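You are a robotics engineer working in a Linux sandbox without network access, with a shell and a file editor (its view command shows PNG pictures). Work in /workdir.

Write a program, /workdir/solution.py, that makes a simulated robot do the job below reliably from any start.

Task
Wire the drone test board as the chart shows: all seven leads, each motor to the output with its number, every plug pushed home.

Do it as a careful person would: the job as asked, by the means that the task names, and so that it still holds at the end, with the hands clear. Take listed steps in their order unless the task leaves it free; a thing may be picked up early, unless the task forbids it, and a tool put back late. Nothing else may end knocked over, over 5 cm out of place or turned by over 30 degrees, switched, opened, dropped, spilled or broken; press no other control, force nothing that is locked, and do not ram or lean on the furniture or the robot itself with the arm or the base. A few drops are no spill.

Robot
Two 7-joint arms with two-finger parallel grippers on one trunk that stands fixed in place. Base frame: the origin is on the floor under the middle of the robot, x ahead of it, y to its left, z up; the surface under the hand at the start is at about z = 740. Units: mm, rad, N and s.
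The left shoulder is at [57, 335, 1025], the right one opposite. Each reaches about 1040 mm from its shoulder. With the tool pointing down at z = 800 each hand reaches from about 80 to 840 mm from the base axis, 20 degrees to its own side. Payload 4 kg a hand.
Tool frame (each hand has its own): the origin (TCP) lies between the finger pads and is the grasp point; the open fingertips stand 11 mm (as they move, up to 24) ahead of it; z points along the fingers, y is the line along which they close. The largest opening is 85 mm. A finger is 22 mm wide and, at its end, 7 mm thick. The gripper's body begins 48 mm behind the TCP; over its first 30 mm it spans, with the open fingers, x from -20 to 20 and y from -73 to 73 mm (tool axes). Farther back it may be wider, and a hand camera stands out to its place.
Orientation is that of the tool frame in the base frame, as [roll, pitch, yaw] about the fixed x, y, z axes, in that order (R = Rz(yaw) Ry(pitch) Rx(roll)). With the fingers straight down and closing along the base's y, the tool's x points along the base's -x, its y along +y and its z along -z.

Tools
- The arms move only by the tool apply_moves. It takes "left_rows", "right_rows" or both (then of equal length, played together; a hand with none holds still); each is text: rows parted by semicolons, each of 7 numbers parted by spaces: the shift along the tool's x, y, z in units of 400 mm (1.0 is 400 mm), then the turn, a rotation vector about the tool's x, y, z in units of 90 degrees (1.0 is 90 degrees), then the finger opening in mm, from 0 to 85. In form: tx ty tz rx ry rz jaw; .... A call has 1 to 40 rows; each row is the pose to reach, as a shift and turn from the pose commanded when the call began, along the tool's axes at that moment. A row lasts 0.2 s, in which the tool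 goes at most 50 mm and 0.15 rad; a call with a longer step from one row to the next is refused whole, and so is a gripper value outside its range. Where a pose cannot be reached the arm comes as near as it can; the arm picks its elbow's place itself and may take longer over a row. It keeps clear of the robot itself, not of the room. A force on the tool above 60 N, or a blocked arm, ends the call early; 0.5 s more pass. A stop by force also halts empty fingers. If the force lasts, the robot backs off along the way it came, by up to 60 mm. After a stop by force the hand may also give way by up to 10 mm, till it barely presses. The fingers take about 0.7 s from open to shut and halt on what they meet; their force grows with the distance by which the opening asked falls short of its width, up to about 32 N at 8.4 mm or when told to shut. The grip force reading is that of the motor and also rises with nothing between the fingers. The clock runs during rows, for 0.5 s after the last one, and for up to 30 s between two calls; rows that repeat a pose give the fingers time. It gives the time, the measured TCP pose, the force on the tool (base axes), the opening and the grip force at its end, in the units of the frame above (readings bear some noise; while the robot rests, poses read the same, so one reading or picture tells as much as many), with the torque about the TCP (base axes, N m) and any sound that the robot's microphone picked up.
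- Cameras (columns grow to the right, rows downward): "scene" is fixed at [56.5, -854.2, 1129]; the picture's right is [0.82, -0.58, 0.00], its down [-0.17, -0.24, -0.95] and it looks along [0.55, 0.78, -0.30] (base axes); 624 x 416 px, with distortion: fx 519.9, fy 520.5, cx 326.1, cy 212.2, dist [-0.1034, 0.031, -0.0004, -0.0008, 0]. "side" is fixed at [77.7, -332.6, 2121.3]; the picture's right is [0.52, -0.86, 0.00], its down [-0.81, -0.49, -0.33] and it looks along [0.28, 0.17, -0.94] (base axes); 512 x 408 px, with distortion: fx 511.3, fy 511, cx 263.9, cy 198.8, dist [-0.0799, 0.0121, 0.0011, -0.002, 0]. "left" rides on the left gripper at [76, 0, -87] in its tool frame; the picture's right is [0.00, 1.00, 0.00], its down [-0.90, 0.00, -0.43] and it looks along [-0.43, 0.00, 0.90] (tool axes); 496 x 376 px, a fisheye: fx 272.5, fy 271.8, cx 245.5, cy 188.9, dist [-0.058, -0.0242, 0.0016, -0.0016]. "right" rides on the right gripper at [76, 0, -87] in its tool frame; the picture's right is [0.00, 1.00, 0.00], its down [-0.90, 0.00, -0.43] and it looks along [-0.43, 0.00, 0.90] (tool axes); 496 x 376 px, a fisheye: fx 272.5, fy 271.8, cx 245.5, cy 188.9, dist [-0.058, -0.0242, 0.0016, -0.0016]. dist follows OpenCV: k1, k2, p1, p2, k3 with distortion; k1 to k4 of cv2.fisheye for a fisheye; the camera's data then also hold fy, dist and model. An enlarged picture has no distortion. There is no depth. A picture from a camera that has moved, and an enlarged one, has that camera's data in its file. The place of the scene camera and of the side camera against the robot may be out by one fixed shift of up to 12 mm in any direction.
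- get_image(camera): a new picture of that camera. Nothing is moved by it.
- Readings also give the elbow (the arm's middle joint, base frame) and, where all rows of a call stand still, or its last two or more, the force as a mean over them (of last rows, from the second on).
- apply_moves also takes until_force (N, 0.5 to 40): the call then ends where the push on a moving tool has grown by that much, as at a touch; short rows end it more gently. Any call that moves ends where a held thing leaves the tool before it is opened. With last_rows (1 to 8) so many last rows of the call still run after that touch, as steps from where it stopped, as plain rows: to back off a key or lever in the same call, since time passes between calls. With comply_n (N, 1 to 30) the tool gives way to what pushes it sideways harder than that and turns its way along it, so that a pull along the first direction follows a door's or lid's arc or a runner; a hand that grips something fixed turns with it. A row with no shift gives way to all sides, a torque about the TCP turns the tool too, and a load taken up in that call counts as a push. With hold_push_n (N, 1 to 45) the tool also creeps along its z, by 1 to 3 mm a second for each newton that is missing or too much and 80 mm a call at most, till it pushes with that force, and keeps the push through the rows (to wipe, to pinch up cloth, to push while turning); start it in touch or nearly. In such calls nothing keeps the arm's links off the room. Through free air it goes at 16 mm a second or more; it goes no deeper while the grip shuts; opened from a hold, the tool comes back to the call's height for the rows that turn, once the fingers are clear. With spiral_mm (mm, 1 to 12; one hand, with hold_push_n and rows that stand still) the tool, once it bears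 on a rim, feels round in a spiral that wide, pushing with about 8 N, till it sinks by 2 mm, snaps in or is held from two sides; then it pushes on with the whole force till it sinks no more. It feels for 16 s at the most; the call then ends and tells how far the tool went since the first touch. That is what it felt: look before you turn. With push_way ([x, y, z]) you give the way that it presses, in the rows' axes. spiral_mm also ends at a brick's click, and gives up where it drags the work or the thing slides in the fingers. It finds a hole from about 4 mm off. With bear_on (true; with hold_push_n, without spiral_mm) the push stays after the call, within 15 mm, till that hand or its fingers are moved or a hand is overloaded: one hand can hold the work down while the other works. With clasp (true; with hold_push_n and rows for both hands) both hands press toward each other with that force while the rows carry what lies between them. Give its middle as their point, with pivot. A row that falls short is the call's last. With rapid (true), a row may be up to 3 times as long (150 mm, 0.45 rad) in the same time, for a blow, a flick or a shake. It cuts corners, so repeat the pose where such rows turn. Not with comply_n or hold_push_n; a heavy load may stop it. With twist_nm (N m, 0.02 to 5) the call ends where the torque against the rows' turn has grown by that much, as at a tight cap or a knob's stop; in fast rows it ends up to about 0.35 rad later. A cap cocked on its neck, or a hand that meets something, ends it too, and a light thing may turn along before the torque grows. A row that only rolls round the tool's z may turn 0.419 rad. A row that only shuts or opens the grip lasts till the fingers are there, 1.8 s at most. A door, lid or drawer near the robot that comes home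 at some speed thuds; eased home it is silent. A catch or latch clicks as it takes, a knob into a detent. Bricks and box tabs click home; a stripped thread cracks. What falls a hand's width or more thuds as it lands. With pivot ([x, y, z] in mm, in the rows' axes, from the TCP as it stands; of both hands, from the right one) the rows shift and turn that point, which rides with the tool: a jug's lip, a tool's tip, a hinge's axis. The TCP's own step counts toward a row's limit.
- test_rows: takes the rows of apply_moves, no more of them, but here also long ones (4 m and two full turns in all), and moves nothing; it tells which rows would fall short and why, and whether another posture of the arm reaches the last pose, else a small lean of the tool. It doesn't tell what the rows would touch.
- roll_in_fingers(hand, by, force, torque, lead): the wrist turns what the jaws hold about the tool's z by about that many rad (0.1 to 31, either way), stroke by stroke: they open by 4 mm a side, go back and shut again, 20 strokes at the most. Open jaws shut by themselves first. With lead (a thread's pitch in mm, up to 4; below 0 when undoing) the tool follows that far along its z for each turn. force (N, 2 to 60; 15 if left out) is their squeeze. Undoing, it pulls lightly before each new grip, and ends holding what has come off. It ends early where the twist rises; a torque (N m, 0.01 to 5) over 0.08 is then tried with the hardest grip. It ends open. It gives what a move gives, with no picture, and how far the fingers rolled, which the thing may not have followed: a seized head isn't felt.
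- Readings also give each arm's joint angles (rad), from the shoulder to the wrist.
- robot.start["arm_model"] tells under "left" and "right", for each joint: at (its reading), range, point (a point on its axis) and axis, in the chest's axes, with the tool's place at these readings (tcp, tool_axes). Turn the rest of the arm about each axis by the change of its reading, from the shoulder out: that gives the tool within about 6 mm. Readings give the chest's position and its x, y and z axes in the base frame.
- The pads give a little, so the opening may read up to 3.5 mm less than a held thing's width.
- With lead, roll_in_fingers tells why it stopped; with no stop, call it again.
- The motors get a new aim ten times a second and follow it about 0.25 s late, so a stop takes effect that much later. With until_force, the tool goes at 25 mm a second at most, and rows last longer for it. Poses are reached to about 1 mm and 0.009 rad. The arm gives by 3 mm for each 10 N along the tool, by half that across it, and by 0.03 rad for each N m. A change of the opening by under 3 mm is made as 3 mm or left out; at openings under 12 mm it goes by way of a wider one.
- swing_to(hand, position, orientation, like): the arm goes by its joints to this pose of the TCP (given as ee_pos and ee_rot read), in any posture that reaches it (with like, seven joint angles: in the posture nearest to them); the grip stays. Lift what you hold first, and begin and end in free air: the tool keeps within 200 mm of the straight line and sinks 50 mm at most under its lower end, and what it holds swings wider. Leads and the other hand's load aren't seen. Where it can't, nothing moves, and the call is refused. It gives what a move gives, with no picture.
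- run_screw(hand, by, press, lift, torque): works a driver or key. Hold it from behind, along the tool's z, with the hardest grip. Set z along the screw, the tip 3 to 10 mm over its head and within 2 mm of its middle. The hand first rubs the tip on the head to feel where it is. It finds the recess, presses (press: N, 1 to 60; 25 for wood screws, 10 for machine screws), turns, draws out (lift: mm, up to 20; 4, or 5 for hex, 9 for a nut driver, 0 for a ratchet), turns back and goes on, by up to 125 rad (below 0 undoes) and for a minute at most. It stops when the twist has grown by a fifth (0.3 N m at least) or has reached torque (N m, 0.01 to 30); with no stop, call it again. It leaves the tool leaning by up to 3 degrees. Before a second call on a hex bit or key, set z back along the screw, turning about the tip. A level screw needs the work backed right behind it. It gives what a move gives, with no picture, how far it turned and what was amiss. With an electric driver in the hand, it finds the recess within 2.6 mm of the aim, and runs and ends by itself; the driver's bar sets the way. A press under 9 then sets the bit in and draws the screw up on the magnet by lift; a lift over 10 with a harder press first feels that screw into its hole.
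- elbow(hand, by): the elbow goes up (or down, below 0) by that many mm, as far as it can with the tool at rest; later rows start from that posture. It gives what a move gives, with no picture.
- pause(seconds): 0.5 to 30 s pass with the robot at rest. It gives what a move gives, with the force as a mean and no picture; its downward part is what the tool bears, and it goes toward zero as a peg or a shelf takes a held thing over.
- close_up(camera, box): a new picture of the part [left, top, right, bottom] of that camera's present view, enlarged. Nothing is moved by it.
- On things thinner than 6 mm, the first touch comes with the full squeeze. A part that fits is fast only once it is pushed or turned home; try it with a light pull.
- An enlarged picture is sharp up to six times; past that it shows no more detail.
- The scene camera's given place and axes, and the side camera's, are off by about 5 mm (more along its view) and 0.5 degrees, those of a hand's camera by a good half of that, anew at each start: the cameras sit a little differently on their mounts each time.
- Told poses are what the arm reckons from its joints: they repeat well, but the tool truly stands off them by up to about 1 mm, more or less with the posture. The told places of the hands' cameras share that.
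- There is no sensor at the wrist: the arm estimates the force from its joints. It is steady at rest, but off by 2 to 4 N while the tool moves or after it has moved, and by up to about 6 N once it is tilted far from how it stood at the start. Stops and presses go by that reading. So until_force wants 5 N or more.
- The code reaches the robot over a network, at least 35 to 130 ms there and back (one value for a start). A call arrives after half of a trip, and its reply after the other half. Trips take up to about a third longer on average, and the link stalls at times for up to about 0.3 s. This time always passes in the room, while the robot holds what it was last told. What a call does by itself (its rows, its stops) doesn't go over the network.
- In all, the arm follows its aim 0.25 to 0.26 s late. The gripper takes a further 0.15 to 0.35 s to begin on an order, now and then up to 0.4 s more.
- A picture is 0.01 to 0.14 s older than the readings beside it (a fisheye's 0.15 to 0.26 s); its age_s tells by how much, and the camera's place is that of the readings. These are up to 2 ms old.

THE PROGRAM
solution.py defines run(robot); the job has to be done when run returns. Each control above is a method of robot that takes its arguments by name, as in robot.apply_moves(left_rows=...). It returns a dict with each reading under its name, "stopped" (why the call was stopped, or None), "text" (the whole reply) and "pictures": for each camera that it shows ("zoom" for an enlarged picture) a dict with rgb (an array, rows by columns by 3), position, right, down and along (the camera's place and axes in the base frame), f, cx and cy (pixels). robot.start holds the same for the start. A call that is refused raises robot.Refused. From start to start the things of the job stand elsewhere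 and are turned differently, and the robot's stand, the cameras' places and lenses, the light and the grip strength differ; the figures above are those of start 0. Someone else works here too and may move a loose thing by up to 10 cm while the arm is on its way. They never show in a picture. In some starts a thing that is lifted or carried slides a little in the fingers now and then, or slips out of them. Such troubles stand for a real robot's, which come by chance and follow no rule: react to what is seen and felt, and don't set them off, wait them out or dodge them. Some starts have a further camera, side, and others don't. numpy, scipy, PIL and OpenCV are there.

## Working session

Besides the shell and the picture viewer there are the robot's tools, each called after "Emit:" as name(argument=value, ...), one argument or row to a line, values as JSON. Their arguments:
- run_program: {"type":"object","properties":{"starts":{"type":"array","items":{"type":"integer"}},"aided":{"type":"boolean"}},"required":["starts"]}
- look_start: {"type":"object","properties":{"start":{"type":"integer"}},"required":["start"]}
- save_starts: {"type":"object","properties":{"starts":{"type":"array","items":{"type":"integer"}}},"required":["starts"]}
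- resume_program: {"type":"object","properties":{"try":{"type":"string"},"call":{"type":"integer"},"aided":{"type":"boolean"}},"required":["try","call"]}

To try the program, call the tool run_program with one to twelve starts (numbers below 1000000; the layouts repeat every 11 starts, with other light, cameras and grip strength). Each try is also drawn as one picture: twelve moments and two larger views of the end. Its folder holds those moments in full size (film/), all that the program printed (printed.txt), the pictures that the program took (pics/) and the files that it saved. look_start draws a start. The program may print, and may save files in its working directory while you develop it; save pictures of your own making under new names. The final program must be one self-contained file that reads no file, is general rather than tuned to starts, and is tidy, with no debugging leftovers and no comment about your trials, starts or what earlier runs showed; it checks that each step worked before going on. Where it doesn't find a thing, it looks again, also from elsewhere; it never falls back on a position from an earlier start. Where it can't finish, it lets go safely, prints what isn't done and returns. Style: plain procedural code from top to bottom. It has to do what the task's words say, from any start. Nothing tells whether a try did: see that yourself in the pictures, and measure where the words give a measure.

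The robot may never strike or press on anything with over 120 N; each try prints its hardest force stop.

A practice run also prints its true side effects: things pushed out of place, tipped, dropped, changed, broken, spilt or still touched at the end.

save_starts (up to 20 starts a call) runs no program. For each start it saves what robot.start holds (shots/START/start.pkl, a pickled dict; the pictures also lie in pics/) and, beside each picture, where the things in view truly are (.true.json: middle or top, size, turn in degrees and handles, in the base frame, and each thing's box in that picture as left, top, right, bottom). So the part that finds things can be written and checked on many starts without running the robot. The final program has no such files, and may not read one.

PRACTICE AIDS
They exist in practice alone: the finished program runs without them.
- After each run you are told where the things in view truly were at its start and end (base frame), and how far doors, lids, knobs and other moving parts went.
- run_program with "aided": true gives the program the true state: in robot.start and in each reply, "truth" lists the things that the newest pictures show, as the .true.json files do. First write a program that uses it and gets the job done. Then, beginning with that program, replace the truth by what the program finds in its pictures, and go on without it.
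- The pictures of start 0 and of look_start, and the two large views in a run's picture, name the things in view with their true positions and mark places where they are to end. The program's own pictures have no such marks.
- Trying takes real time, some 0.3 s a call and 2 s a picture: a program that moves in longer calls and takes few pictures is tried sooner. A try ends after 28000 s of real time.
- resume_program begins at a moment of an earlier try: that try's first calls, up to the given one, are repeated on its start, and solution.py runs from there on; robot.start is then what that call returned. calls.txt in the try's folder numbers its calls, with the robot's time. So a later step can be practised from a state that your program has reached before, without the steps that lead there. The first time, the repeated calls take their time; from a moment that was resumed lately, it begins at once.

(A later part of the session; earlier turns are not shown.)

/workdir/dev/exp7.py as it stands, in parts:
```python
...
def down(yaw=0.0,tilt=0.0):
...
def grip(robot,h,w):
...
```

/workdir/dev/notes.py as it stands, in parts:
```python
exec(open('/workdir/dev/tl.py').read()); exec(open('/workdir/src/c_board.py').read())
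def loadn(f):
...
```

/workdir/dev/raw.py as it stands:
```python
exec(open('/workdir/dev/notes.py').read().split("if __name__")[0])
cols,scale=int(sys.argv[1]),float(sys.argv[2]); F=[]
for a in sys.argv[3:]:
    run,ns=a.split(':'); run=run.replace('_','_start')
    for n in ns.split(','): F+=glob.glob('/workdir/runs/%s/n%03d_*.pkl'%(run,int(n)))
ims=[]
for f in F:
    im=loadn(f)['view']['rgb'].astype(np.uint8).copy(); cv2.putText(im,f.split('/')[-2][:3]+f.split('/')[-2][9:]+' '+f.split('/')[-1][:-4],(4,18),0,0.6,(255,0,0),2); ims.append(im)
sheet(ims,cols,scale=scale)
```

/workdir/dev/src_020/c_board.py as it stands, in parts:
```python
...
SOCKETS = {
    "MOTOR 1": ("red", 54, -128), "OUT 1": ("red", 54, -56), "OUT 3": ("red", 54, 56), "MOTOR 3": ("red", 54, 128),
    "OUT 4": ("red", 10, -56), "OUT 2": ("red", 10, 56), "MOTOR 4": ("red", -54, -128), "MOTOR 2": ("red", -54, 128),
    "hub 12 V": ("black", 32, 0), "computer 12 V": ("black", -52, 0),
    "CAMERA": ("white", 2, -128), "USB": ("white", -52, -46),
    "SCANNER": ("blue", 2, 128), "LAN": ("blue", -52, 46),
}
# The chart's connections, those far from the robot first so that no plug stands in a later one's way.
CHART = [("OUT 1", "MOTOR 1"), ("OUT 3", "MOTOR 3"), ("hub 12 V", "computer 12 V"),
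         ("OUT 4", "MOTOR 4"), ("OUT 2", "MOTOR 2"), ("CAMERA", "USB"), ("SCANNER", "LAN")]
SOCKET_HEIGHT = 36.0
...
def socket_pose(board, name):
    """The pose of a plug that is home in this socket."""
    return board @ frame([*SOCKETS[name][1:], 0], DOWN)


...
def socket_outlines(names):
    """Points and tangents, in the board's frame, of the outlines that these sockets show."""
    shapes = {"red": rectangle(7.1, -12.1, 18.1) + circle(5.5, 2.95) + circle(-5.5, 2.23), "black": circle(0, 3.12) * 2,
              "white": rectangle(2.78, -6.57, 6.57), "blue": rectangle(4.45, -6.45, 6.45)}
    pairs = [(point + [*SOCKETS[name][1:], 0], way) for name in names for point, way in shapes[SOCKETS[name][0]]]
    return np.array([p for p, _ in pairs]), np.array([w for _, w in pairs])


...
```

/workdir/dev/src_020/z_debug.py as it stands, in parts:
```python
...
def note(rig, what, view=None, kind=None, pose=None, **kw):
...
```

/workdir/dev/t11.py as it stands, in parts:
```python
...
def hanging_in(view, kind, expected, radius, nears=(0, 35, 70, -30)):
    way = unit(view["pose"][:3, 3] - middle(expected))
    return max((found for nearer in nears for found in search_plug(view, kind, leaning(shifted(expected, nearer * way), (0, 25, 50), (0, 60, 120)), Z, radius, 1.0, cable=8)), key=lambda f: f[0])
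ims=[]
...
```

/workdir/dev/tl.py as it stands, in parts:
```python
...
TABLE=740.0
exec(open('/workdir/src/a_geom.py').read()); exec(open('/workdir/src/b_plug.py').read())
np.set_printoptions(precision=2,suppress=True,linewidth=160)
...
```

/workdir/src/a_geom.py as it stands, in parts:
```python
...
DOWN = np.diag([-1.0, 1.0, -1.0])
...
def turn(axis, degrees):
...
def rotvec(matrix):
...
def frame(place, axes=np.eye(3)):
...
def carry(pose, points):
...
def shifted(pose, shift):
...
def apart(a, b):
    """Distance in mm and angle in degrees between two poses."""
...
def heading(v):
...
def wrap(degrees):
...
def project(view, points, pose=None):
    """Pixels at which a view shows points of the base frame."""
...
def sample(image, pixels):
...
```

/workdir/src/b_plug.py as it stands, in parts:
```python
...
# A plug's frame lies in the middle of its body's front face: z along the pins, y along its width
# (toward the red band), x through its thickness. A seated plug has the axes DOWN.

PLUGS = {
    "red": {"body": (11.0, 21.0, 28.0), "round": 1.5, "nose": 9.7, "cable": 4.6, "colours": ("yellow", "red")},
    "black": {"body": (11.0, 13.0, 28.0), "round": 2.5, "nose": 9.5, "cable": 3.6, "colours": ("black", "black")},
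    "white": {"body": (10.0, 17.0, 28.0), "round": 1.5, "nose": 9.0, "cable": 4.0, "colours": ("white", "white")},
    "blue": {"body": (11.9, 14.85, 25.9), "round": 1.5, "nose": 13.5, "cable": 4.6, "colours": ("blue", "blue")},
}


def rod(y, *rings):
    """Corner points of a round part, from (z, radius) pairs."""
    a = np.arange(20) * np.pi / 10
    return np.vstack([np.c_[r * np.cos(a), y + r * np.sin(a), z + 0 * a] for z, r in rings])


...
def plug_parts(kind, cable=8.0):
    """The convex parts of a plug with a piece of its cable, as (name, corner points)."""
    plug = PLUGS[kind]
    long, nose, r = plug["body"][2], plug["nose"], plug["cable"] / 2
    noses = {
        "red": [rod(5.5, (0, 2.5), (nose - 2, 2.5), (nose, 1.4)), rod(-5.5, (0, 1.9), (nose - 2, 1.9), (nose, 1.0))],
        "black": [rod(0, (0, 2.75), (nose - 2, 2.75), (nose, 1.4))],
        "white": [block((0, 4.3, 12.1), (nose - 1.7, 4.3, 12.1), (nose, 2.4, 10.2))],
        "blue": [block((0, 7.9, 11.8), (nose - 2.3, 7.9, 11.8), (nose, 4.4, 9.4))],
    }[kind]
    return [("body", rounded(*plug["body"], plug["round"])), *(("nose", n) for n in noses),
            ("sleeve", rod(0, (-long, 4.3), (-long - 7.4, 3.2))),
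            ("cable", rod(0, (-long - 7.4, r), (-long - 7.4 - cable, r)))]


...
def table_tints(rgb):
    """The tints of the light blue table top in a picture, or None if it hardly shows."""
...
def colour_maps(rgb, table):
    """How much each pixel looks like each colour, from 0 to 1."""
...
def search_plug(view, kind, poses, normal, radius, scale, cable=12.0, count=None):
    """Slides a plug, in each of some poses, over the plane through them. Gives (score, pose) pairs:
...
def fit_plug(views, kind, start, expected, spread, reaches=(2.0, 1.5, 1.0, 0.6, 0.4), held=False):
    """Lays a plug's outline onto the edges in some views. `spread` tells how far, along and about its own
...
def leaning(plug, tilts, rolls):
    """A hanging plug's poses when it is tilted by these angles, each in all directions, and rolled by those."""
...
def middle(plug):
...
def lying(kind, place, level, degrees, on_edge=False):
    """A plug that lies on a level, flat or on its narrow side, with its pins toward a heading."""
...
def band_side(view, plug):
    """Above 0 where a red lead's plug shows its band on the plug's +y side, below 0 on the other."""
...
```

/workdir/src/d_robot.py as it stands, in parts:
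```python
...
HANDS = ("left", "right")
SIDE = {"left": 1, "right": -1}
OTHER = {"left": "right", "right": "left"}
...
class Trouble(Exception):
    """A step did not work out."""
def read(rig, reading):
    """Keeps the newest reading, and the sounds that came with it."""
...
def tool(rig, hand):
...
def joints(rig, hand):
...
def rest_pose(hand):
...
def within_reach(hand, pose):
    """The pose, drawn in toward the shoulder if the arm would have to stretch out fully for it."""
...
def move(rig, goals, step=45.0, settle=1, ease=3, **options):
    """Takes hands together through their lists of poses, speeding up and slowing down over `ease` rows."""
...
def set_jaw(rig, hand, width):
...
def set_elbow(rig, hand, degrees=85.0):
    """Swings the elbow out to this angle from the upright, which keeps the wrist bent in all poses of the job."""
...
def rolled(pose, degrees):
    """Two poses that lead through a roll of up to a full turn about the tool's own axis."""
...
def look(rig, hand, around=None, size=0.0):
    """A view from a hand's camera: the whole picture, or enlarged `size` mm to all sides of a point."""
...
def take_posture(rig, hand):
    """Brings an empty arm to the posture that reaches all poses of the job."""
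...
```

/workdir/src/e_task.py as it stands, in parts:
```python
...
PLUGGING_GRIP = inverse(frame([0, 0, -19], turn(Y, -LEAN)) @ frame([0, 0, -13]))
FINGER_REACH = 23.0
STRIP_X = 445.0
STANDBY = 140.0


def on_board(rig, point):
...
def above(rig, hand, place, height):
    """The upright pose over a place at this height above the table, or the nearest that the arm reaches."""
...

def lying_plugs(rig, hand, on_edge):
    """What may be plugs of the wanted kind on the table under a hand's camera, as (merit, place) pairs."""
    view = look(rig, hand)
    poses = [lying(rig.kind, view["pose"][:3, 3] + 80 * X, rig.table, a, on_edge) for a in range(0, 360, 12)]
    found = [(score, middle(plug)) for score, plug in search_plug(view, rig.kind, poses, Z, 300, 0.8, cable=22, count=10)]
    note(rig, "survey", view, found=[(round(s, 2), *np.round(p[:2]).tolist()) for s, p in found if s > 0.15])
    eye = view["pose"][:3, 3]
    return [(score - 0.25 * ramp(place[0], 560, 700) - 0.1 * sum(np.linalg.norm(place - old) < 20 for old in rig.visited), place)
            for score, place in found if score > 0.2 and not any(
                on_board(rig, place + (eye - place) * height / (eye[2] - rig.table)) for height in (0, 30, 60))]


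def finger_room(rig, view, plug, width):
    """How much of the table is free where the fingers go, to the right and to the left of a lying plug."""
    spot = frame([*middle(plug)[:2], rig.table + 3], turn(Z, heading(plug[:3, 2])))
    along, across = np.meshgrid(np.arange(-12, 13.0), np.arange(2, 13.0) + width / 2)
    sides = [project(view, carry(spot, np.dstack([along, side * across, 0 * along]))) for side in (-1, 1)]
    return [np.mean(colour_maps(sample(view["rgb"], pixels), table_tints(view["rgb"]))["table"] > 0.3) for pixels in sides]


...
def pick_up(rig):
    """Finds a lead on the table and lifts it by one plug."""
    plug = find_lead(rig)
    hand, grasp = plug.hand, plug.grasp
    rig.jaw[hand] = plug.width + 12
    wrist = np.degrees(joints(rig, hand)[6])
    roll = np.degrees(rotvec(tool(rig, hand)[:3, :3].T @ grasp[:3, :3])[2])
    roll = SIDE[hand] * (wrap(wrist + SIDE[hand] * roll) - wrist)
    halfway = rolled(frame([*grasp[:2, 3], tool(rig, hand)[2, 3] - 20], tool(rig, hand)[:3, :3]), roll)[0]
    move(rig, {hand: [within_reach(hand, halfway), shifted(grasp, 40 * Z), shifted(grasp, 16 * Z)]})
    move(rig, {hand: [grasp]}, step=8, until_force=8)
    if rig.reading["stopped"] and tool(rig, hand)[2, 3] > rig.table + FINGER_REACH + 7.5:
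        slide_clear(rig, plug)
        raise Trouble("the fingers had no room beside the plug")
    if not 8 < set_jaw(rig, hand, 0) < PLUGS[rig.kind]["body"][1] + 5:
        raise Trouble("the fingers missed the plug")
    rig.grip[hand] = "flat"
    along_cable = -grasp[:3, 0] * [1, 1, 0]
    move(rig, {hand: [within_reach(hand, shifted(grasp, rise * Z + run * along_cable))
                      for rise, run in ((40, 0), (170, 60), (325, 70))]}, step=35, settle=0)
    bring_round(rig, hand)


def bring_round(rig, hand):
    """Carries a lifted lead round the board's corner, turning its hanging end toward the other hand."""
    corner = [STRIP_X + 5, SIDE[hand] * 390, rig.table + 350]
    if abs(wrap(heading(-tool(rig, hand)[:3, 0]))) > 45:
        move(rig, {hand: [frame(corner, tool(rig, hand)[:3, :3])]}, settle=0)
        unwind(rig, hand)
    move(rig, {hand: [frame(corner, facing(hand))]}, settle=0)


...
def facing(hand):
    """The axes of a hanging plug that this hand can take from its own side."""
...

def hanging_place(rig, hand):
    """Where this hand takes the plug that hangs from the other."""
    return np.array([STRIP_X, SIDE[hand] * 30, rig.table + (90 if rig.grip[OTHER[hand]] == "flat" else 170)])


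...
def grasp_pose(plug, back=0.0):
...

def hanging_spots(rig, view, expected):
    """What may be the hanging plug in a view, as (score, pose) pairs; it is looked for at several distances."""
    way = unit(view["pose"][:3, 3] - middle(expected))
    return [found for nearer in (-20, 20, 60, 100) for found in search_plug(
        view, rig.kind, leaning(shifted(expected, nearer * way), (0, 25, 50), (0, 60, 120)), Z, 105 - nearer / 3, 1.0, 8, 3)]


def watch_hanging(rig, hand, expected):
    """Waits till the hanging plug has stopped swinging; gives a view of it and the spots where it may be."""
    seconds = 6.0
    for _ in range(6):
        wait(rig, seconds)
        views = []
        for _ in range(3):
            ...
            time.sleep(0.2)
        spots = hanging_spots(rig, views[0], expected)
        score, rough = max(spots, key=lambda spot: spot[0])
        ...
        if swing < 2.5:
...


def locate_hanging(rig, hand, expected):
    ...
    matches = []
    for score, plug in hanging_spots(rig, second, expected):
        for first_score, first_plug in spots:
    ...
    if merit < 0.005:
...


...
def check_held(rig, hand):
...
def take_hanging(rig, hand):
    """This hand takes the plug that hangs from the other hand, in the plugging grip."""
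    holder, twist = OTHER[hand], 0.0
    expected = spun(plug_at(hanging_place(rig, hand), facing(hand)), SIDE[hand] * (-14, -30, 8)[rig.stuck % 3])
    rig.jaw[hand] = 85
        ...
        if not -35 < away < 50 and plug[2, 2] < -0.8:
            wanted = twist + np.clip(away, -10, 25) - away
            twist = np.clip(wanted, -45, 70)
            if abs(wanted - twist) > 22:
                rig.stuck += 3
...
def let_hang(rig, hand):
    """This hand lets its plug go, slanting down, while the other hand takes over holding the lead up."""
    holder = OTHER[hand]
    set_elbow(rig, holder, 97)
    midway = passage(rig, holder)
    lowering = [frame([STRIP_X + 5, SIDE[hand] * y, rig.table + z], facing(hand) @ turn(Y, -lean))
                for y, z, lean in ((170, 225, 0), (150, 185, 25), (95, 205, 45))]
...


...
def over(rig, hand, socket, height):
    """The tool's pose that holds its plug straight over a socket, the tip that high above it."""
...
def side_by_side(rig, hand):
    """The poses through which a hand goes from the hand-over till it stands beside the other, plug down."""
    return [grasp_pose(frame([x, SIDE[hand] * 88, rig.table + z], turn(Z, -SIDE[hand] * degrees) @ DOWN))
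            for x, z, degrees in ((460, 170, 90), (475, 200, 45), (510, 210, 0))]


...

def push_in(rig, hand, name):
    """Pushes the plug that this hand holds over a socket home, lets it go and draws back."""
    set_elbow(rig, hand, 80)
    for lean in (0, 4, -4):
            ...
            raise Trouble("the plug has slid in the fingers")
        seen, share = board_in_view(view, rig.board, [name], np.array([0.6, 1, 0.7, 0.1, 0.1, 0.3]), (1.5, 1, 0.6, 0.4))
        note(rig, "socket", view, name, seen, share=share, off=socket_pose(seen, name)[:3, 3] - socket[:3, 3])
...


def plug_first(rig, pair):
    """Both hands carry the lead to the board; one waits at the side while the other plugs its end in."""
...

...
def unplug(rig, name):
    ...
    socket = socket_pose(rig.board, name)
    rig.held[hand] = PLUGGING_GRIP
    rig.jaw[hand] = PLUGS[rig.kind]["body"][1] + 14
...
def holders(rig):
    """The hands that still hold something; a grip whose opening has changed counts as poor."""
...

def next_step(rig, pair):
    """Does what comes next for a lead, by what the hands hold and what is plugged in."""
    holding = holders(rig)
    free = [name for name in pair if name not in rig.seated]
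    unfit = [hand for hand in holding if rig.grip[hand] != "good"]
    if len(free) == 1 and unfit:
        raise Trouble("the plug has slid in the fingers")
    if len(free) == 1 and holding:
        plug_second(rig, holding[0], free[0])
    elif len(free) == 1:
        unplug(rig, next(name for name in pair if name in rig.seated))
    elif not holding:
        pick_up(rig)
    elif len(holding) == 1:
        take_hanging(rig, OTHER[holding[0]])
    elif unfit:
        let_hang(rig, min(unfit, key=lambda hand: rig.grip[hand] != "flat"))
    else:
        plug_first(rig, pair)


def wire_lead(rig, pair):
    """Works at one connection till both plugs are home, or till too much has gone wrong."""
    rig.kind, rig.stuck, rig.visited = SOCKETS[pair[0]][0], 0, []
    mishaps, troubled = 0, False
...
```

View /workdir/v/a.png

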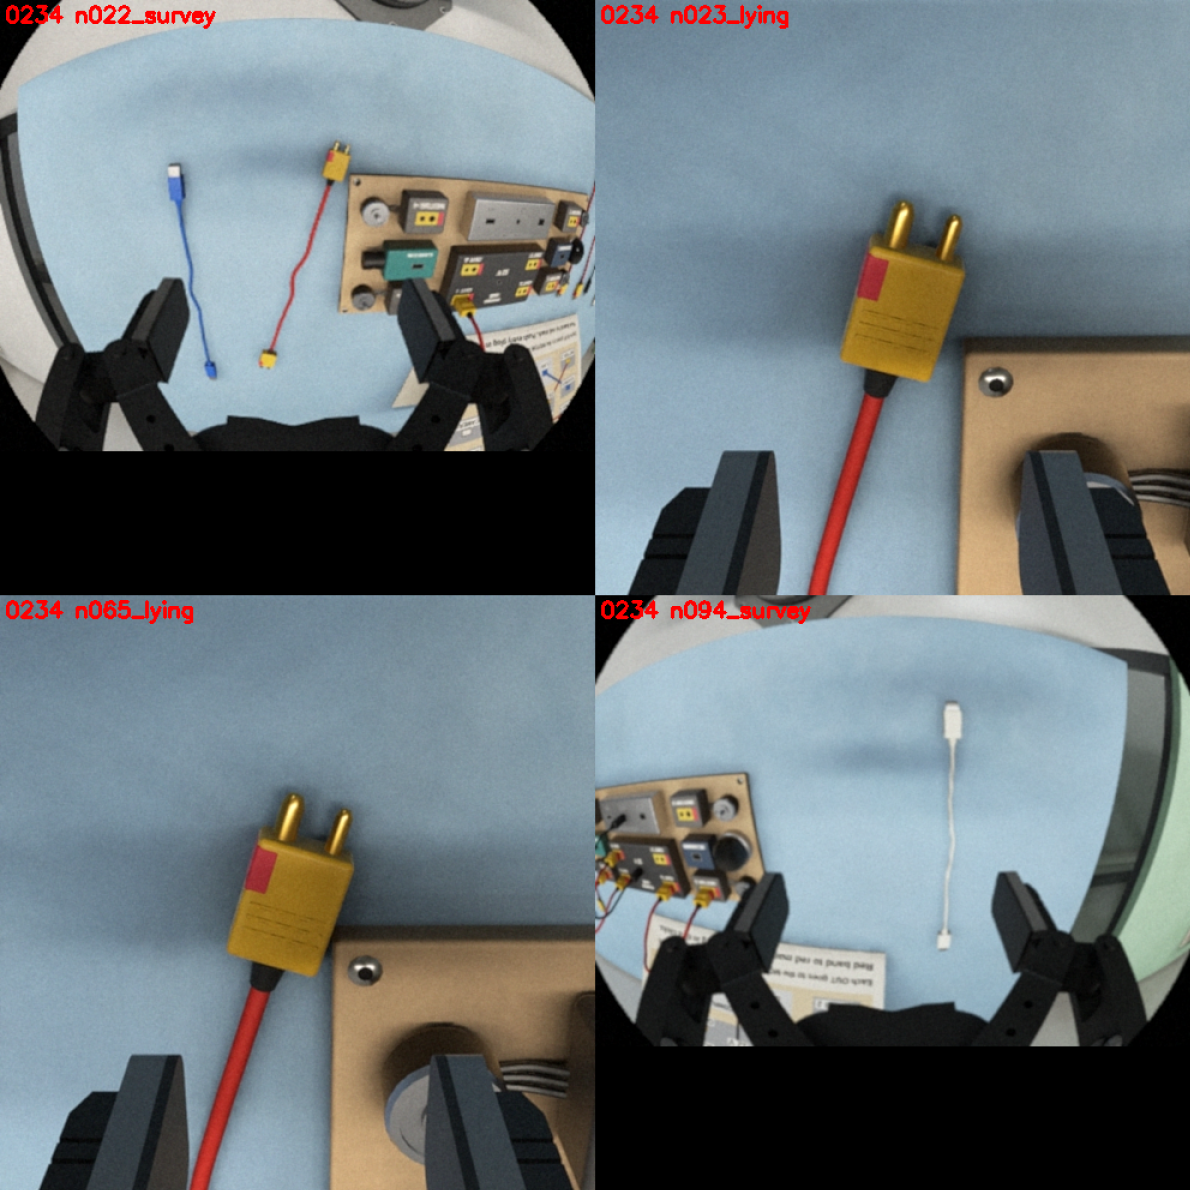

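```bash
cd /workdir; cp -r src dev/src_023; python3 - <<'E'
import re
def sub(f,a,b,n=1):
    s=open(f).read(); assert s.count(a)==n,(f,a,s.count(a)); open(f,'w').write(s.replace(a,b))
B,C,T='src/b_plug.py','src/c_board.py','src/e_task.py'
sub(B,'''# (toward the red band), x through its thickness. A seated plug has the axes DOWN.
''','''# (toward the red band), x through its thickness. The fingers close along y. A plug that is taken
# "across", by its wide faces, counts as a kind of its own with x and y exchanged.
''')
sub(B,'''"colours": ("blue", "blue")},
}
''','''"colours": ("blue", "blue")},
}
PLUGS["white across"] = dict(PLUGS["white"], body=(17.0, 10.0, 28.0))
PLUGS["blue across"] = dict(PLUGS["blue"], body=(14.85, 11.9, 25.9))


def is_across(kind):
    return kind.endswith("across")
''')
sub(B,'''    plug = PLUGS[kind]
    long, nose, r''','''    if is_across(kind):
        return [(name, corners[:, [1, 0, 2]]) for name, corners in plug_parts(kind.split()[0], cable)]
    plug = PLUGS[kind]
    long, nose, r''')
sub(C,'''    "CAMERA": ("white", 2, -128), "USB": ("white", -52, -46),
    "SCANNER": ("blue", 2, 128), "LAN": ("blue", -52, 46),
}
# The chart's connections, those far from the robot first so that no plug stands in a later one's way.
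''','''    "USB": ("white", -52, -46), "CAMERA": ("white across", 2, -128),
    "LAN": ("blue", -52, 46), "SCANNER": ("blue across", 2, 128),
}
# The chart's connections, those far from the robot first so that no plug stands in a later one's way, and
# of each the inner end first. The camera and the scanner lie behind a motor's lead and are reached from the side.
''')
sub(C,'''("CAMERA", "USB"), ("SCANNER", "LAN")]''','''("USB", "CAMERA"), ("LAN", "SCANNER")]''')
sub(C,'''    return board @ frame([*SOCKETS[name][1:], 0], DOWN)
''','''    kind, x, y = SOCKETS[name]
    return board @ frame([x, y, 0], turn(Z, -90 * np.sign(y) * is_across(kind)) @ DOWN)
''')
sub(C,'''    pairs = [(point + [*SOCKETS[name][1:], 0], way) for name in names for point, way in shapes[SOCKETS[name][0]]]
''','''    pairs = [(point + [x, y, 0], way) for kind, x, y in map(SOCKETS.get, names) for point, way in shapes[kind.split()[0]]]
''')

s=open(T).read()
# ---- pick-up
a=s.index('def finger_room'); b=s.index('def bring_round')
s=s[:a]+'''def finger_room(view, spot, width):
    """The share of bare table under the fingers to both sides of a spot."""
    along, across = np.meshgrid(np.arange(-13, 14.0), np.arange(2, 15.0) + width / 2)
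    sides = [project(view, carry(spot, np.dstack([along, side * across, 0 * along]))) for side in (-1, 1)]
    return min(np.mean(colour_maps(sample(view["rgb"], pixels), table_tints(view["rgb"]))["table"] > 0.3) for pixels in sides)


def examine_lying(rig, place):
    """Looks at a place from close by with the nearer hand: the plug that lies there and how to grip it, or None."""
    kind, hand = rig.lead, "left" if place[1] > rig.board[1, 3] else "right"
    rig.visited.append(place)
    rig.jaw[hand] = 35
    move(rig, {hand: [above(rig, hand, place, 225)], OTHER[hand]: [rest_pose(OTHER[hand])]}, settle=0)
    move(rig, {hand: [above(rig, hand, place, 105)]}, settle=2)
    view = look(rig, hand, place, 60)
    fits = []
    for on_edge in (False, True):
        poses = [lying(kind, place, rig.table, a, on_edge) for a in range(0, 360, 10)]
        (score, rough), = search_plug(view, kind, poses, Z, 20, 1.6, cable=16, count=1)
        spread = [4, 1, 4, 5, 10, 5] if on_edge else [1, 4, 4, 10, 5, 5]
        for start in (spun(rough, a) for a in (-6, 0, 6) if score > 0.15):
            plug, share = fit_plug([view], kind, start, start, spread, (3, 2, 1.2, 0.6, 0.4))
            fits.append((share + 0.5 * score - 0.1 * on_edge, on_edge, plug))
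    merit, on_edge, plug = max(fits, key=lambda fit: fit[0], default=(0, False, None))
    note(rig, "lying", view, kind, plug, merits=np.array([f[0] for f in fits]), edge=on_edge, band=fits and band_side(view, plug))
    if merit < 0.55 or on_board(rig, middle(plug)):
        return None
    width = PLUGS[kind]["body"][0 if on_edge else 1]
    centre = frame([*middle(plug)[:2], rig.table + 3], turn(Z, heading(plug[:3, 2]) - 180) @ DOWN)
    rooms = {shift: finger_room(view, centre @ frame(shift * X), width) for shift in range(-16, 17, 4)}
    shift = max(rooms, key=lambda shift: rooms[shift] - 0.002 * abs(shift))
    note(rig, "room", rooms=np.array(list(rooms.values())), shift=shift)
    grasp = centre @ frame([shift, 0, -FINGER_REACH + (1 if rooms[shift] > 0.95 else -2.2)])
    if apart(within_reach(hand, grasp), grasp)[0] > 0:
        return None
    handy = kind != "red" or on_edge or band_side(view, plug) < 0
    return SimpleNamespace(hand=hand, grasp=grasp, width=width, doubt=2 * times_near(rig.missed, place) + (not handy))


def find_lead(rig):
    """A plug of the wanted kind on the table: if possible one that the fingers have not missed before and,
    of a red lead, the end whose band suits the hand-over."""
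    seen, doubtful = [], []
    for hand in HANDS:
        take_posture(rig, hand)
        set_elbow(rig, hand, 78)
    for on_edge in (False, True):
        for x, y in ((505, 310), (440, 140), (600, 340), (450, 470)):
            rig.jaw.update(left=85, right=85)
            move(rig, {hand: [frame([x, SIDE[hand] * y, 965], DOWN)] for hand in HANDS})
            found = [pair for hand in HANDS for pair in lying_plugs(rig, hand, on_edge)]
            for _, place in sorted(found, key=lambda pair: -pair[0]):
                if times_near(seen, place):
                    continue
                seen.append(place)
                plug = examine_lying(rig, place)
                if plug and not plug.doubt:
                    return plug
                doubtful += [(plug.doubt, place)] if plug else []
                move(rig, {hand: [above(rig, hand, tool(rig, hand)[:3, 3], 225)] for hand in HANDS}, settle=0)
        plug = doubtful and examine_lying(rig, min(doubtful, key=lambda pair: pair[0])[1])
        if plug:
            return plug
    rig.stuck += 3
    raise Trouble(f"no {rig.lead} lead is to be seen")


def pick_up(rig):
    """Finds a lead on the table and lifts it by one plug."""
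    plug = find_lead(rig)
    hand, grasp = plug.hand, plug.grasp
    rig.jaw[hand] = plug.width + 12
    wrist = np.degrees(joints(rig, hand)[6])
    roll = np.degrees(rotvec(tool(rig, hand)[:3, :3].T @ grasp[:3, :3])[2])
    roll = SIDE[hand] * (wrap(wrist + SIDE[hand] * roll) - wrist)
    halfway = rolled(frame([*grasp[:2, 3], tool(rig, hand)[2, 3] - 20], tool(rig, hand)[:3, :3]), roll)[0]
    move(rig, {hand: [within_reach(hand, halfway), shifted(grasp, 40 * Z), shifted(grasp, 16 * Z)]})
    move(rig, {hand: [grasp]}, step=8, until_force=8)
    if tool(rig, hand)[2, 3] > rig.table + FINGER_REACH + 7.5 or not 8 < set_jaw(rig, hand, 0) < PLUGS[rig.lead]["body"][1] + 5:
        rig.missed.append(rig.visited[-1])
        raise Trouble("the fingers missed the lying plug")
    rig.grip[hand] = "flat"
    along_cable = -grasp[:3, 0] * [1, 1, 0]
    move(rig, {hand: [within_reach(hand, shifted(grasp, rise * Z + run * along_cable))
                      for rise, run in ((40, 0), (170, 60), (325, 70))]}, step=35, settle=0)
    bring_round(rig, hand)


'''+s[b:]
open(T,'w').write(s)
sub(T,'''def lying_plugs(rig, hand, on_edge):''','''def times_near(places, place):
    return sum(np.linalg.norm(place - other) < 16 for other in places)


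def lying_plugs(rig, hand, on_edge):''')
sub(T,'''0.1 * sum(np.linalg.norm(place - old) < 20 for old in rig.visited), place)''','''0.1 * times_near(rig.visited, place), place)''')
sub(T,'lying(rig.kind, view["pose"]','lying(rig.lead, view["pose"]')
sub(T,'search_plug(view, rig.kind, poses, Z, 300','search_plug(view, rig.lead, poses, Z, 300')
# ---- per-hand kinds
sub(T,'def hanging_spots(rig, view, expected):','def hanging_spots(view, kind, expected):')
sub(T,'        view, rig.kind, leaning(shifted(expected','        view, kind, leaning(shifted(expected')
sub(T,'hanging_spots(rig, views[0], expected)','hanging_spots(views[0], rig.kind, expected)')
sub(T,'hanging_spots(rig, second, expected)','hanging_spots(second, rig.kind, expected)')
s=open(T).read()
s=s.replace('rig.kind, rig.stuck, rig.visited = SOCKETS[pair[0]][0], 0, []','''second = "left" if SOCKETS[pair[1]][2] >= 0 else "right"
    rig.socket = {OTHER[second]: pair[0], second: pair[1]}
    rig.KIND = {hand: SOCKETS[name][0] for hand, name in rig.socket.items()}
    rig.lead, rig.stuck, rig.visited, rig.missed = SOCKETS[pair[0]][0], 0, [], []''')
s=s.replace('PLUGS[rig.kind]["body"][1]','grip_width(rig, hand)').replace('rig.kind','rig.kind[hand]').replace('rig.KIND','rig.kind')
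open(T,'w').write(s)
sub(T,'''def hanging_place(rig, hand):''','''def grip_width(rig, hand):
    return PLUGS[rig.kind[hand]]["body"][1]


def hanging_place(rig, hand):''')
sub(T,'''    holder, twist = OTHER[hand], 0.0
''','''    holder = OTHER[hand]
    held_across = is_across(rig.kind[holder]) and rig.grip[holder] != "flat"
    twist = TWISTS[1] if is_across(rig.kind[hand]) else TWISTS[0] if held_across else 0
''')
sub(T,'''            wanted = twist + np.clip(away, -10, 25) - away
            twist = np.clip(wanted, -45, 70)
''','''            untwisted = wrap(away - twist) if rig.lead == "red" else (away - twist + 95) % 180 - 95
            wanted = np.clip(untwisted, -10, 25) - untwisted
            twist = np.clip(wanted, *TWISTS)
''')
sub(T,'STANDBY = 140.0\n','STANDBY = 140.0\nTWISTS = (-45.0, 70.0)\n')
sub(T,'''    """The poses through which a hand goes from the hand-over till it stands beside the other, plug down."""
    return [grasp_pose(frame([x, SIDE[hand] * 88, rig.table + z], turn(Z, -SIDE[hand] * degrees) @ DOWN))
            for x, z, degrees in ((460, 170, 90), (475, 200, 45), (510, 210, 0))]
''','''    """The poses through which a hand goes from the hand-over till it stands beside the other, its plug turned as its socket."""
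    swing = 0 if is_across(rig.kind[hand]) else SIDE[hand] * 90
    return [grasp_pose(frame([x, SIDE[hand] * 88, rig.table + z], turn(Z, share * swing) @ facing(hand)))
            for x, z, share in ((460, 170, 0), (475, 200, 0.5), (510, 210, 1))]
''')
sub(T,'''def push_in(rig, hand, name):
    """Pushes the plug that this hand holds over a socket home, lets it go and draws back."""
''','''def push_in(rig, hand):
    """Pushes the plug that this hand holds over its socket home, lets it go and draws back."""
    name = rig.socket[hand]
''')
sub(T,'np.array([0.6, 1, 0.7, 0.1, 0.1, 0.3])','np.array([0.65, 0.65, 0.7, 0.1, 0.1, 0.3])')
s=open(T).read()
a=s.index('def plug_first'); b=s.index('    rig.held[hand] = PLUGGING_GRIP')
s=s[:a]+'''def plug_first(rig, hand):
    """Both hands carry the lead to the board; this one plugs its end in while the other waits at the side."""
    move(rig, {hand: side_by_side(rig, hand) for hand in HANDS})
    for each in HANDS:
        check_held(rig, each)
        if rig.grip[each] != "good":
            raise Trouble("a plug has slid in the fingers")
    waiter = OTHER[hand]
    socket = socket_pose(rig.board, rig.socket[hand])
    aside = frame(socket[:3, 3] + [-25, SIDE[waiter] * 170, 0], socket_pose(rig.board, rig.socket[waiter])[:3, :3])
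    move(rig, {hand: [over(rig, hand, socket, 150), over(rig, hand, socket, 45)],
               waiter: [over(rig, waiter, aside, 150), over(rig, waiter, aside, 60)]}, settle=0)
    push_in(rig, hand)


def plug_second(rig, hand):
    """Lifts the lead's second plug over the leads that are in place, and plugs it in."""
    move(rig, {hand: [over(rig, hand, socket_pose(rig.board, rig.socket[hand]), 90)]}, settle=0)
    push_in(rig, hand)


def unplug(rig, hand):
    """Pulls this hand's plug out again in the plugging grip, so that the lead's other end can be taken up anew."""
    name = rig.socket[hand]
    socket = socket_pose(rig.board, name)
'''+s[b:]
a=s.index('def next_step'); b=s.index('def wire_lead')
s=s[:a]+'''def next_step(rig, pair):
    """Does what comes next for a lead, by what the hands hold and what is plugged in."""
    holding = holders(rig)
    done = [hand for hand in HANDS if rig.socket[hand] in rig.seated]
    unfit = [hand for hand in holding if rig.grip[hand] != "good"]
    if done and unfit:
        raise Trouble("the plug has slid in the fingers")
    if done and holding:
        plug_second(rig, holding[0])
    elif done:
        unplug(rig, done[0])
    elif not holding:
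        pick_up(rig)
    elif len(holding) == 1:
        take_hanging(rig, OTHER[holding[0]])
    elif unfit:
        let_hang(rig, min(unfit, key=lambda hand: rig.grip[hand] != "flat"))
    else:
        plug_first(rig, next(hand for hand in HANDS if rig.socket[hand] == pair[0]))


'''+s[b:]
open(T,'w').write(s)
E
diff dev/src_023/e_task.py src/e_task.py | grep '^>' | grep -n "kind" | cut -c1-190
```

```text
13:>     kind, hand = rig.lead, "left" if place[1] > rig.board[1, 3] else "right"
19:>     handy = kind != "red" or on_edge or band_side(view, plug) < 0
21:>     """A plug of the wanted kind on the table: if possible one that the fingers have not missed before and,
33:>     return PLUGS[rig.kind[hand]]["body"][1]
36:> def hanging_spots(view, kind, expected):
37:>         view, kind, leaning(shifted(expected, nearer * way), (0, 25, 50), (0, 60, 120)), Z, 105 - nearer / 3, 1.0, 8, 3)]
38:>         spots = hanging_spots(views[0], rig.kind[hand], expected)
39:>         places = [middle(search_plug(view, rig.kind[hand], [rough], Z, 40, 1.4, cable=8)[0][1]) for view in views]
40:>         note(rig, "hanging", views[0], rig.kind[hand], rough, swing=swing, score=score)
41:>     for score, plug in hanging_spots(second, rig.kind[hand], expected):
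42:>     plug, share = plug_in_views(views, rig.kind[hand], upright, (0,))
43:>         plug, share = plug_in_views(views, rig.kind[hand], upright, (0, 16, 32, 48, 64, 80))
44:>     note(rig, "second", views[1], rig.kind[hand], plug, share=share, band=band)
45:>     backwards = band < 0 if rig.kind[hand] == "red" else abs(wrap(turned_away(hand, plug) + 5)) > 90
46:>     rough = search_held(view, rig.kind[hand], at @ rig.held[hand])
47:>     plug, share = fit_plug([view], rig.kind[hand], rough, rough, [0.15, 0.7, 1, 0.5, 0.15, 0.3], (1, 0.7, 0.5, 0.4), held=True)
48:>     note(rig, "held", view, rig.kind[hand], plug, share=share, moved=inverse(at @ rig.held[hand]) @ plug, grip=inverse(at @ PLUGGING_GRIP) @ plug)
50:>     held_across = is_across(rig.kind[holder]) and rig.grip[holder] != "flat"
51:>     twist = TWISTS[1] if is_across(rig.kind[hand]) else TWISTS[0] if held_across else 0
55:>     plug, share = fit_plug(views, rig.kind[hand], plug, plug, [2, 2, 2, 2, 2, 6])
56:>     note(rig, "closer", views[2], rig.kind[hand], plug, share=share)
58:>     return shifted(socket, (PLUGS[rig.kind[hand]]["nose"] + height) * Z) @ inverse(rig.held[hand])
60:>     swing = 0 if is_across(rig.kind[hand]) else SIDE[hand] * 90
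63:>         return carry(tool(rig, hand) @ rig.held[hand], [0, 0, PLUGS[rig.kind[hand]]["nose"]])
64:>         lever = carry(aim @ rig.held[hand], [0, 0, PLUGS[rig.kind[hand]]["nose"]])
98:>     rig.kind = {hand: SOCKETS[name][0] for hand, name in rig.socket.items()}
```

```bash
cd /workdir; cat dev/tl.py | head -20; cat > dev/room.py <<'E'
exec(open('/workdir/dev/notes.py').read().split("if __name__")[0]); exec(open('/workdir/src/d_robot.py').read()); exec(open('/workdir/src/e_task.py').read())
for f in sorted(sum((glob.glob('/workdir/runs/%s*/n*_lying.pkl'%r) for r in sys.argv[1:]),[])):
    d=loadn(f); plug=d['pose']
    if plug is None: continue
    width=PLUGS[d['kind']]['body'][0 if d['kw']['edge'] else 1]
    centre = frame([*middle(plug)[:2], d['table'] + 3], turn(Z, heading(plug[:3, 2]) - 180) @ DOWN)
    rooms = {shift: finger_room(d['view'], centre @ frame(shift * X), width) for shift in range(-16, 17, 4)}
    shift = max(rooms, key=lambda shift: rooms[shift] - 0.002 * abs(shift))
    if min(rooms.values())<0.97: print(f[14:-10],d['kind'],np.round(middle(plug)),np.round(list(rooms.values()),2),shift)
E
python3 dev/room.py 018 020 021 022 023 | head -50
```

```text
import pickle,glob,json,sys,time
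TABLE=740.0
exec(open('/workdir/src/a_geom.py').read()); exec(open('/workdir/src/b_plug.py').read())
np.set_printoptions(precision=2,suppress=True,linewidth=160)
def load(f): return as_view(pickle.load(open(f,'rb')),np.eye(4))
def draw(view,kind,pose,im=None,col=(255,0,255)):
    im=view['rgb'].astype(np.uint8).copy() if im is None else im
    P,T=plug_outline(view,kind,pose)
    for q in project(view,carry(pose,P)): cv2.circle(im,tuple(np.round(q*8).astype(int).tolist()),7,col,-1,cv2.LINE_AA,3)
    return im
def sheet(ims,cols,name='/workdir/v/a.png',scale=1):
    h=max(i.shape[0] for i in ims); w=max(i.shape[1] for i in ims); rows=-(-len(ims)//cols); o=np.zeros((rows*h,cols*w,3),np.uint8)
    for k,i in enumerate(ims): o[k//cols*h:k//cols*h+i.shape[0],k%cols*w:k%cols*w+i.shape[1]]=i
    cv2.imwrite(name,cv2.resize(o,None,fx=scale,fy=scale,interpolation=cv2.INTER_AREA)[:,:,::-1])
def mid(p): return carry(p,[0,0,-14])
018_start1/n039 black [350. 576. 746.] [0.11 0.09 0.05 0.01 0.   0.   0.   0.   0.  ] -16
018_start2/n021 red [ 522. -272.  747.] [0.17 0.13 0.08 0.16 0.27 0.42 0.48 0.51 0.56] 16
018_start2/n059 red [ 522. -276.  747.] [0.54 0.52 0.52 0.54 0.54 0.56 0.62 0.7  0.79] 16
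018_start3/n057 red [518. 180. 745.] [1.   1.   0.98 0.97 0.97 0.97 0.97 0.97 0.97] -12
018_start3/n074 red [527. 253. 746.] [0.69 0.64 0.59 0.58 0.58 0.59 0.6  0.63 0.65] -16
018_start4/n020 red [405. 186. 745.] [1.   0.97 0.94 0.91 0.89 0.87 0.87 0.87 0.91] -16
018_start4/n037 black [349. 575. 746.] [0.05 0.03 0.   0.   0.   0.   0.   0.   0.  ] -16
018_start4/n057 black [349. 573. 746.] [0.08 0.05 0.02 0.   0.   0.   0.   0.   0.  ] -16
018_start4/n068 black [349. 576. 746.] [0.03 0.02 0.   0.   0.   0.   0.   0.   0.  ] 0
018_start4/n069 black [ 445. -201.  747.] [0.91 0.88 0.85 0.83 0.81 0.84 0.87 0.91 0.93] 16
018_start4/n076 black [349. 573. 746.] [0.03 0.02 0.   0.   0.   0.   0.   0.   0.  ] -16
018_start4/n077 black [ 444. -201.  747.] [0.92 0.9  0.87 0.85 0.83 0.86 0.89 0.91 0.94] 16
018_start4/n101 red [ 509. -268.  744.] [0.5  0.49 0.53 0.59 0.66 0.75 0.85 0.98 1.  ] 16
020_start10/n024 red [511. 183. 747.] [0.91 0.87 0.84 0.82 0.79 0.81 0.85 0.88 0.91] 16
020_start10/n025 red [400. 446. 747.] [0.88 0.85 0.81 0.78 0.78 0.82 0.85 0.89 0.92] 16
020_start10/n083 red [552. 376. 746.] [0.77 0.72 0.7  0.7  0.74 0.8  0.86 0.93 0.98] 16
020_start10/n128 red [ 595. -513.  747.] [0.97 0.95 0.94 0.93 0.93 0.94 0.95 0.96 0.97] 16
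020_start10/n134 red [ 596. -513.  746.] [1.   0.99 0.98 0.97 0.96 0.96 0.96 0.96 0.97] -16
020_start10/n142 red [ 595. -513.  747.] [0.97 0.95 0.94 0.93 0.93 0.94 0.95 0.96 0.97] 16
020_start10/n216 blue [ 612. -412.  747.] [0.98 0.97 0.96 0.95 0.93 0.93 0.94 0.95 0.96] -16
020_start10/n250 blue [ 730. -584.  747.] [0.95 0.93 0.91 0.88 0.86 0.86 0.88 0.91 0.93] -16
020_start10/n255 blue [ 522. -519.  749.] [0.88 0.85 0.81 0.78 0.75 0.77 0.81 0.86 0.9 ] 16
020_start10/n264 blue [ 467. -513.  745.] [0.96 0.95 0.94 0.94 0.94 0.96 0.98 0.99 0.99] 12
020_start10/n309 red [570. 358. 748.] [0.96 0.95 0.94 0.93 0.93 0.94 0.95 0.96 0.97] 16
020_start10/n317 red [740. 502. 745.] [0.73 0.59 0.44 0.33 0.28 0.28 0.35 0.49 0.64] -16
020_start10/n320 red [570. 357. 747.] [1.   1.   0.99 0.97 0.97 0.97 0.97 0.97 0.97] -12
020_start10/n328 red [740. 492. 746.] [0.66 0.51 0.37 0.26 0.22 0.21 0.26 0.4  0.55] -16
020_start10/n331 blue [523. 422. 748.] [0.96 0.95 0.94 0.93 0.93 0.94 0.95 0.96 0.97] 16
020_start10/n377 blue [ 478. -502.  748.] [0.96 0.95 0.94 0.92 0.89 0.86 0.85 0.86 0.87] -16
020_start6/n102 black [518. 273. 745.] [0.69 0.64 0.59 0.54 0.5  0.5  0.5  0.5  0.52] -16
020_start6/n105 black [517. 274. 745.] [0.56 0.55 0.53 0.52 0.52 0.53 0.55 0.6  0.64] 16
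020_start6/n146 red [601. 351. 753.] [0.95 0.94 0.93 0.92 0.93 0.94 0.95 0.96 0.97] 16
020_start6/n152 red [559. 332. 753.] [0.88 0.84 0.81 0.82 0.84 0.86 0.89 0.92 0.96] 16
020_start6/n214 white [532. 180. 748.] [0.89 0.87 0.84 0.83 0.84 0.84 0.77 0.65 0.52] -16
020_start7/n027 red [ 451. -224.  745.] [0.93 0.91 0.89 0.86 0.85 0.87 0.89 0.91 0.93] 16
020_start7/n028 red [490. 174. 745.] [0.95 0.99 1.   1.   1.   1.   1.   1.   1.  ] 0
020_start7/n057 red [ 462. -509.  745.] [0.93 0.91 0.88 0.85 0.82 0.84 0.86 0.88 0.91] -16
020_start7/n082 black [527. 287. 744.] [0.73 0.71 0.69 0.68 0.68 0.68 0.67 0.67 0.68] -16
020_start7/n099 red [ 507. -368.  745.] [0.93 0.93 0.9  0.87 0.84 0.85 0.86 0.89 0.91] -12
020_start7/n108 red [ 482. -436.  744.] [0.29 0.44 0.58 0.73 0.87 0.96 0.97 0.99 0.99] 16
020_start7/n111 red [ 569. -479.  745.] [0.53 0.53 0.53 0.53 0.53 0.53 0.54 0.56 0.57] 16
020_start7/n112 red [ 480. -433.  746.] [0.35 0.5  0.65 0.79 0.91 0.93 0.95 0.96 0.97] 16
020_start7/n129 red [ 539. -476.  745.] [0.96 0.95 0.94 0.93 0.89 0.79 0.72 0.7  0.71] -16
020_start7/n136 red [ 787. -607.  747.] [0.44 0.33 0.25 0.18 0.12 0.07 0.04 0.02 0.01] -16
020_start7/n139 red [ 540. -476.  745.] [0.96 0.95 0.94 0.93 0.88 0.79 0.71 0.69 0.7 ] -16
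020_start7/n152 red [ 456. -525.  750.] [0.87 0.83 0.8  0.8  0.83 0.85 0.88 0.91 0.94] 16
020_start7/n306 red [492. 329. 745.] [0.93 0.9  0.88 0.86 0.85 0.87 0.89 0.91 0.94] 16
020_start7/n311 red [725. 476. 747.] [0.97 0.96 0.95 0.94 0.94 0.95 0.96 0.98 0.99] 16
020_start7/n350 red [499. 321. 745.] [0.93 0.9  0.88 0.86 0.85 0.87 0.89 0.91 0.94] 16
020_start7/n355 red [720. 481. 745.] [0.95 0.93 0.91 0.89 0.87 0.88 0.9  0.93 0.95] -16Exception ignored on flushing sys.stdout:
BrokenPipeError: [Errno 32] Broken pipe
```

```bash
cd /workdir; python3 dev/room.py 021 022 023 | cut -c1-110 | awk 'NR<=14 || /023_start[5-9]|023_start10/'; python3 dev/raw.py 4 0.6 018_2:21,59 018_3:74 018_4:20,69 020_10:24,83,264 020_6:102,214 020_7:27,82
```

```text
021_start6/n023 black [518. 273. 745.] [0.77 0.72 0.65 0.6  0.55 0.52 0.51 0.52 0.53] -16
022_start6/n030 black [518. 273. 745.] [0.72 0.66 0.61 0.56 0.52 0.5  0.5  0.5  0.52] -16
023_start4/n023 red [ 509. -269.  744.] [0.5  0.48 0.52 0.58 0.65 0.74 0.84 0.98 1.  ] 16
023_start4/n065 red [ 510. -264.  744.] [0.21 0.16 0.22 0.32 0.44 0.58 0.73 0.87 0.98] 16
023_start4/n068 red [405. 186. 746.] [1.   0.99 0.97 0.94 0.93 0.93 0.93 0.93 0.94] -16
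023_start4/n087 red [ 510. -265.  744.] [0.27 0.21 0.26 0.35 0.46 0.58 0.73 0.88 0.98] 16
023_start4/n090 red [ 510. -265.  744.] [0.27 0.22 0.29 0.38 0.49 0.62 0.77 0.91 1.  ] 16
023_start4/n093 red [ 510. -266.  744.] [0.33 0.28 0.35 0.43 0.53 0.64 0.79 0.93 1.  ] 16
023_start4/n097 red [ 511. -263.  744.] [0.18 0.12 0.18 0.28 0.41 0.56 0.71 0.85 0.98] 16
023_start4/n101 red [ 511. -264.  744.] [0.22 0.15 0.22 0.33 0.44 0.58 0.73 0.87 0.99] 16
023_start4/n105 red [ 510. -266.  744.] [0.29 0.24 0.3  0.39 0.5  0.62 0.77 0.91 1.  ] 16
023_start4/n108 red [ 511. -263.  744.] [0.2  0.13 0.16 0.26 0.39 0.53 0.68 0.83 0.97] 16
023_start4/n112 red [ 511. -265.  744.] [0.26 0.18 0.23 0.32 0.43 0.56 0.71 0.86 0.99] 16
023_start4/n153 red [ 510. -265.  744.] [0.27 0.19 0.25 0.35 0.46 0.58 0.73 0.88 0.99] 16
023_start6/n042 black [518. 273. 746.] [0.75 0.69 0.63 0.58 0.53 0.51 0.51 0.52 0.53] -16
023_start7/n022 red [ 522. -280.  745.] [1.   1.   0.98 0.96 0.95 0.95 0.95 0.95 0.95] -12
023_start7/n044 black [528. 287. 744.] [0.73 0.7  0.69 0.68 0.68 0.68 0.68 0.68 0.69] -16
023_start7/n083 red [490. 174. 745.] [0.95 0.99 1.   1.   1.   1.   1.   1.   1.  ] 0
023_start8/n003 red [ 529. -289.  745.] [0.58 0.6  0.62 0.66 0.7  0.75 0.81 0.86 0.91] 16
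```

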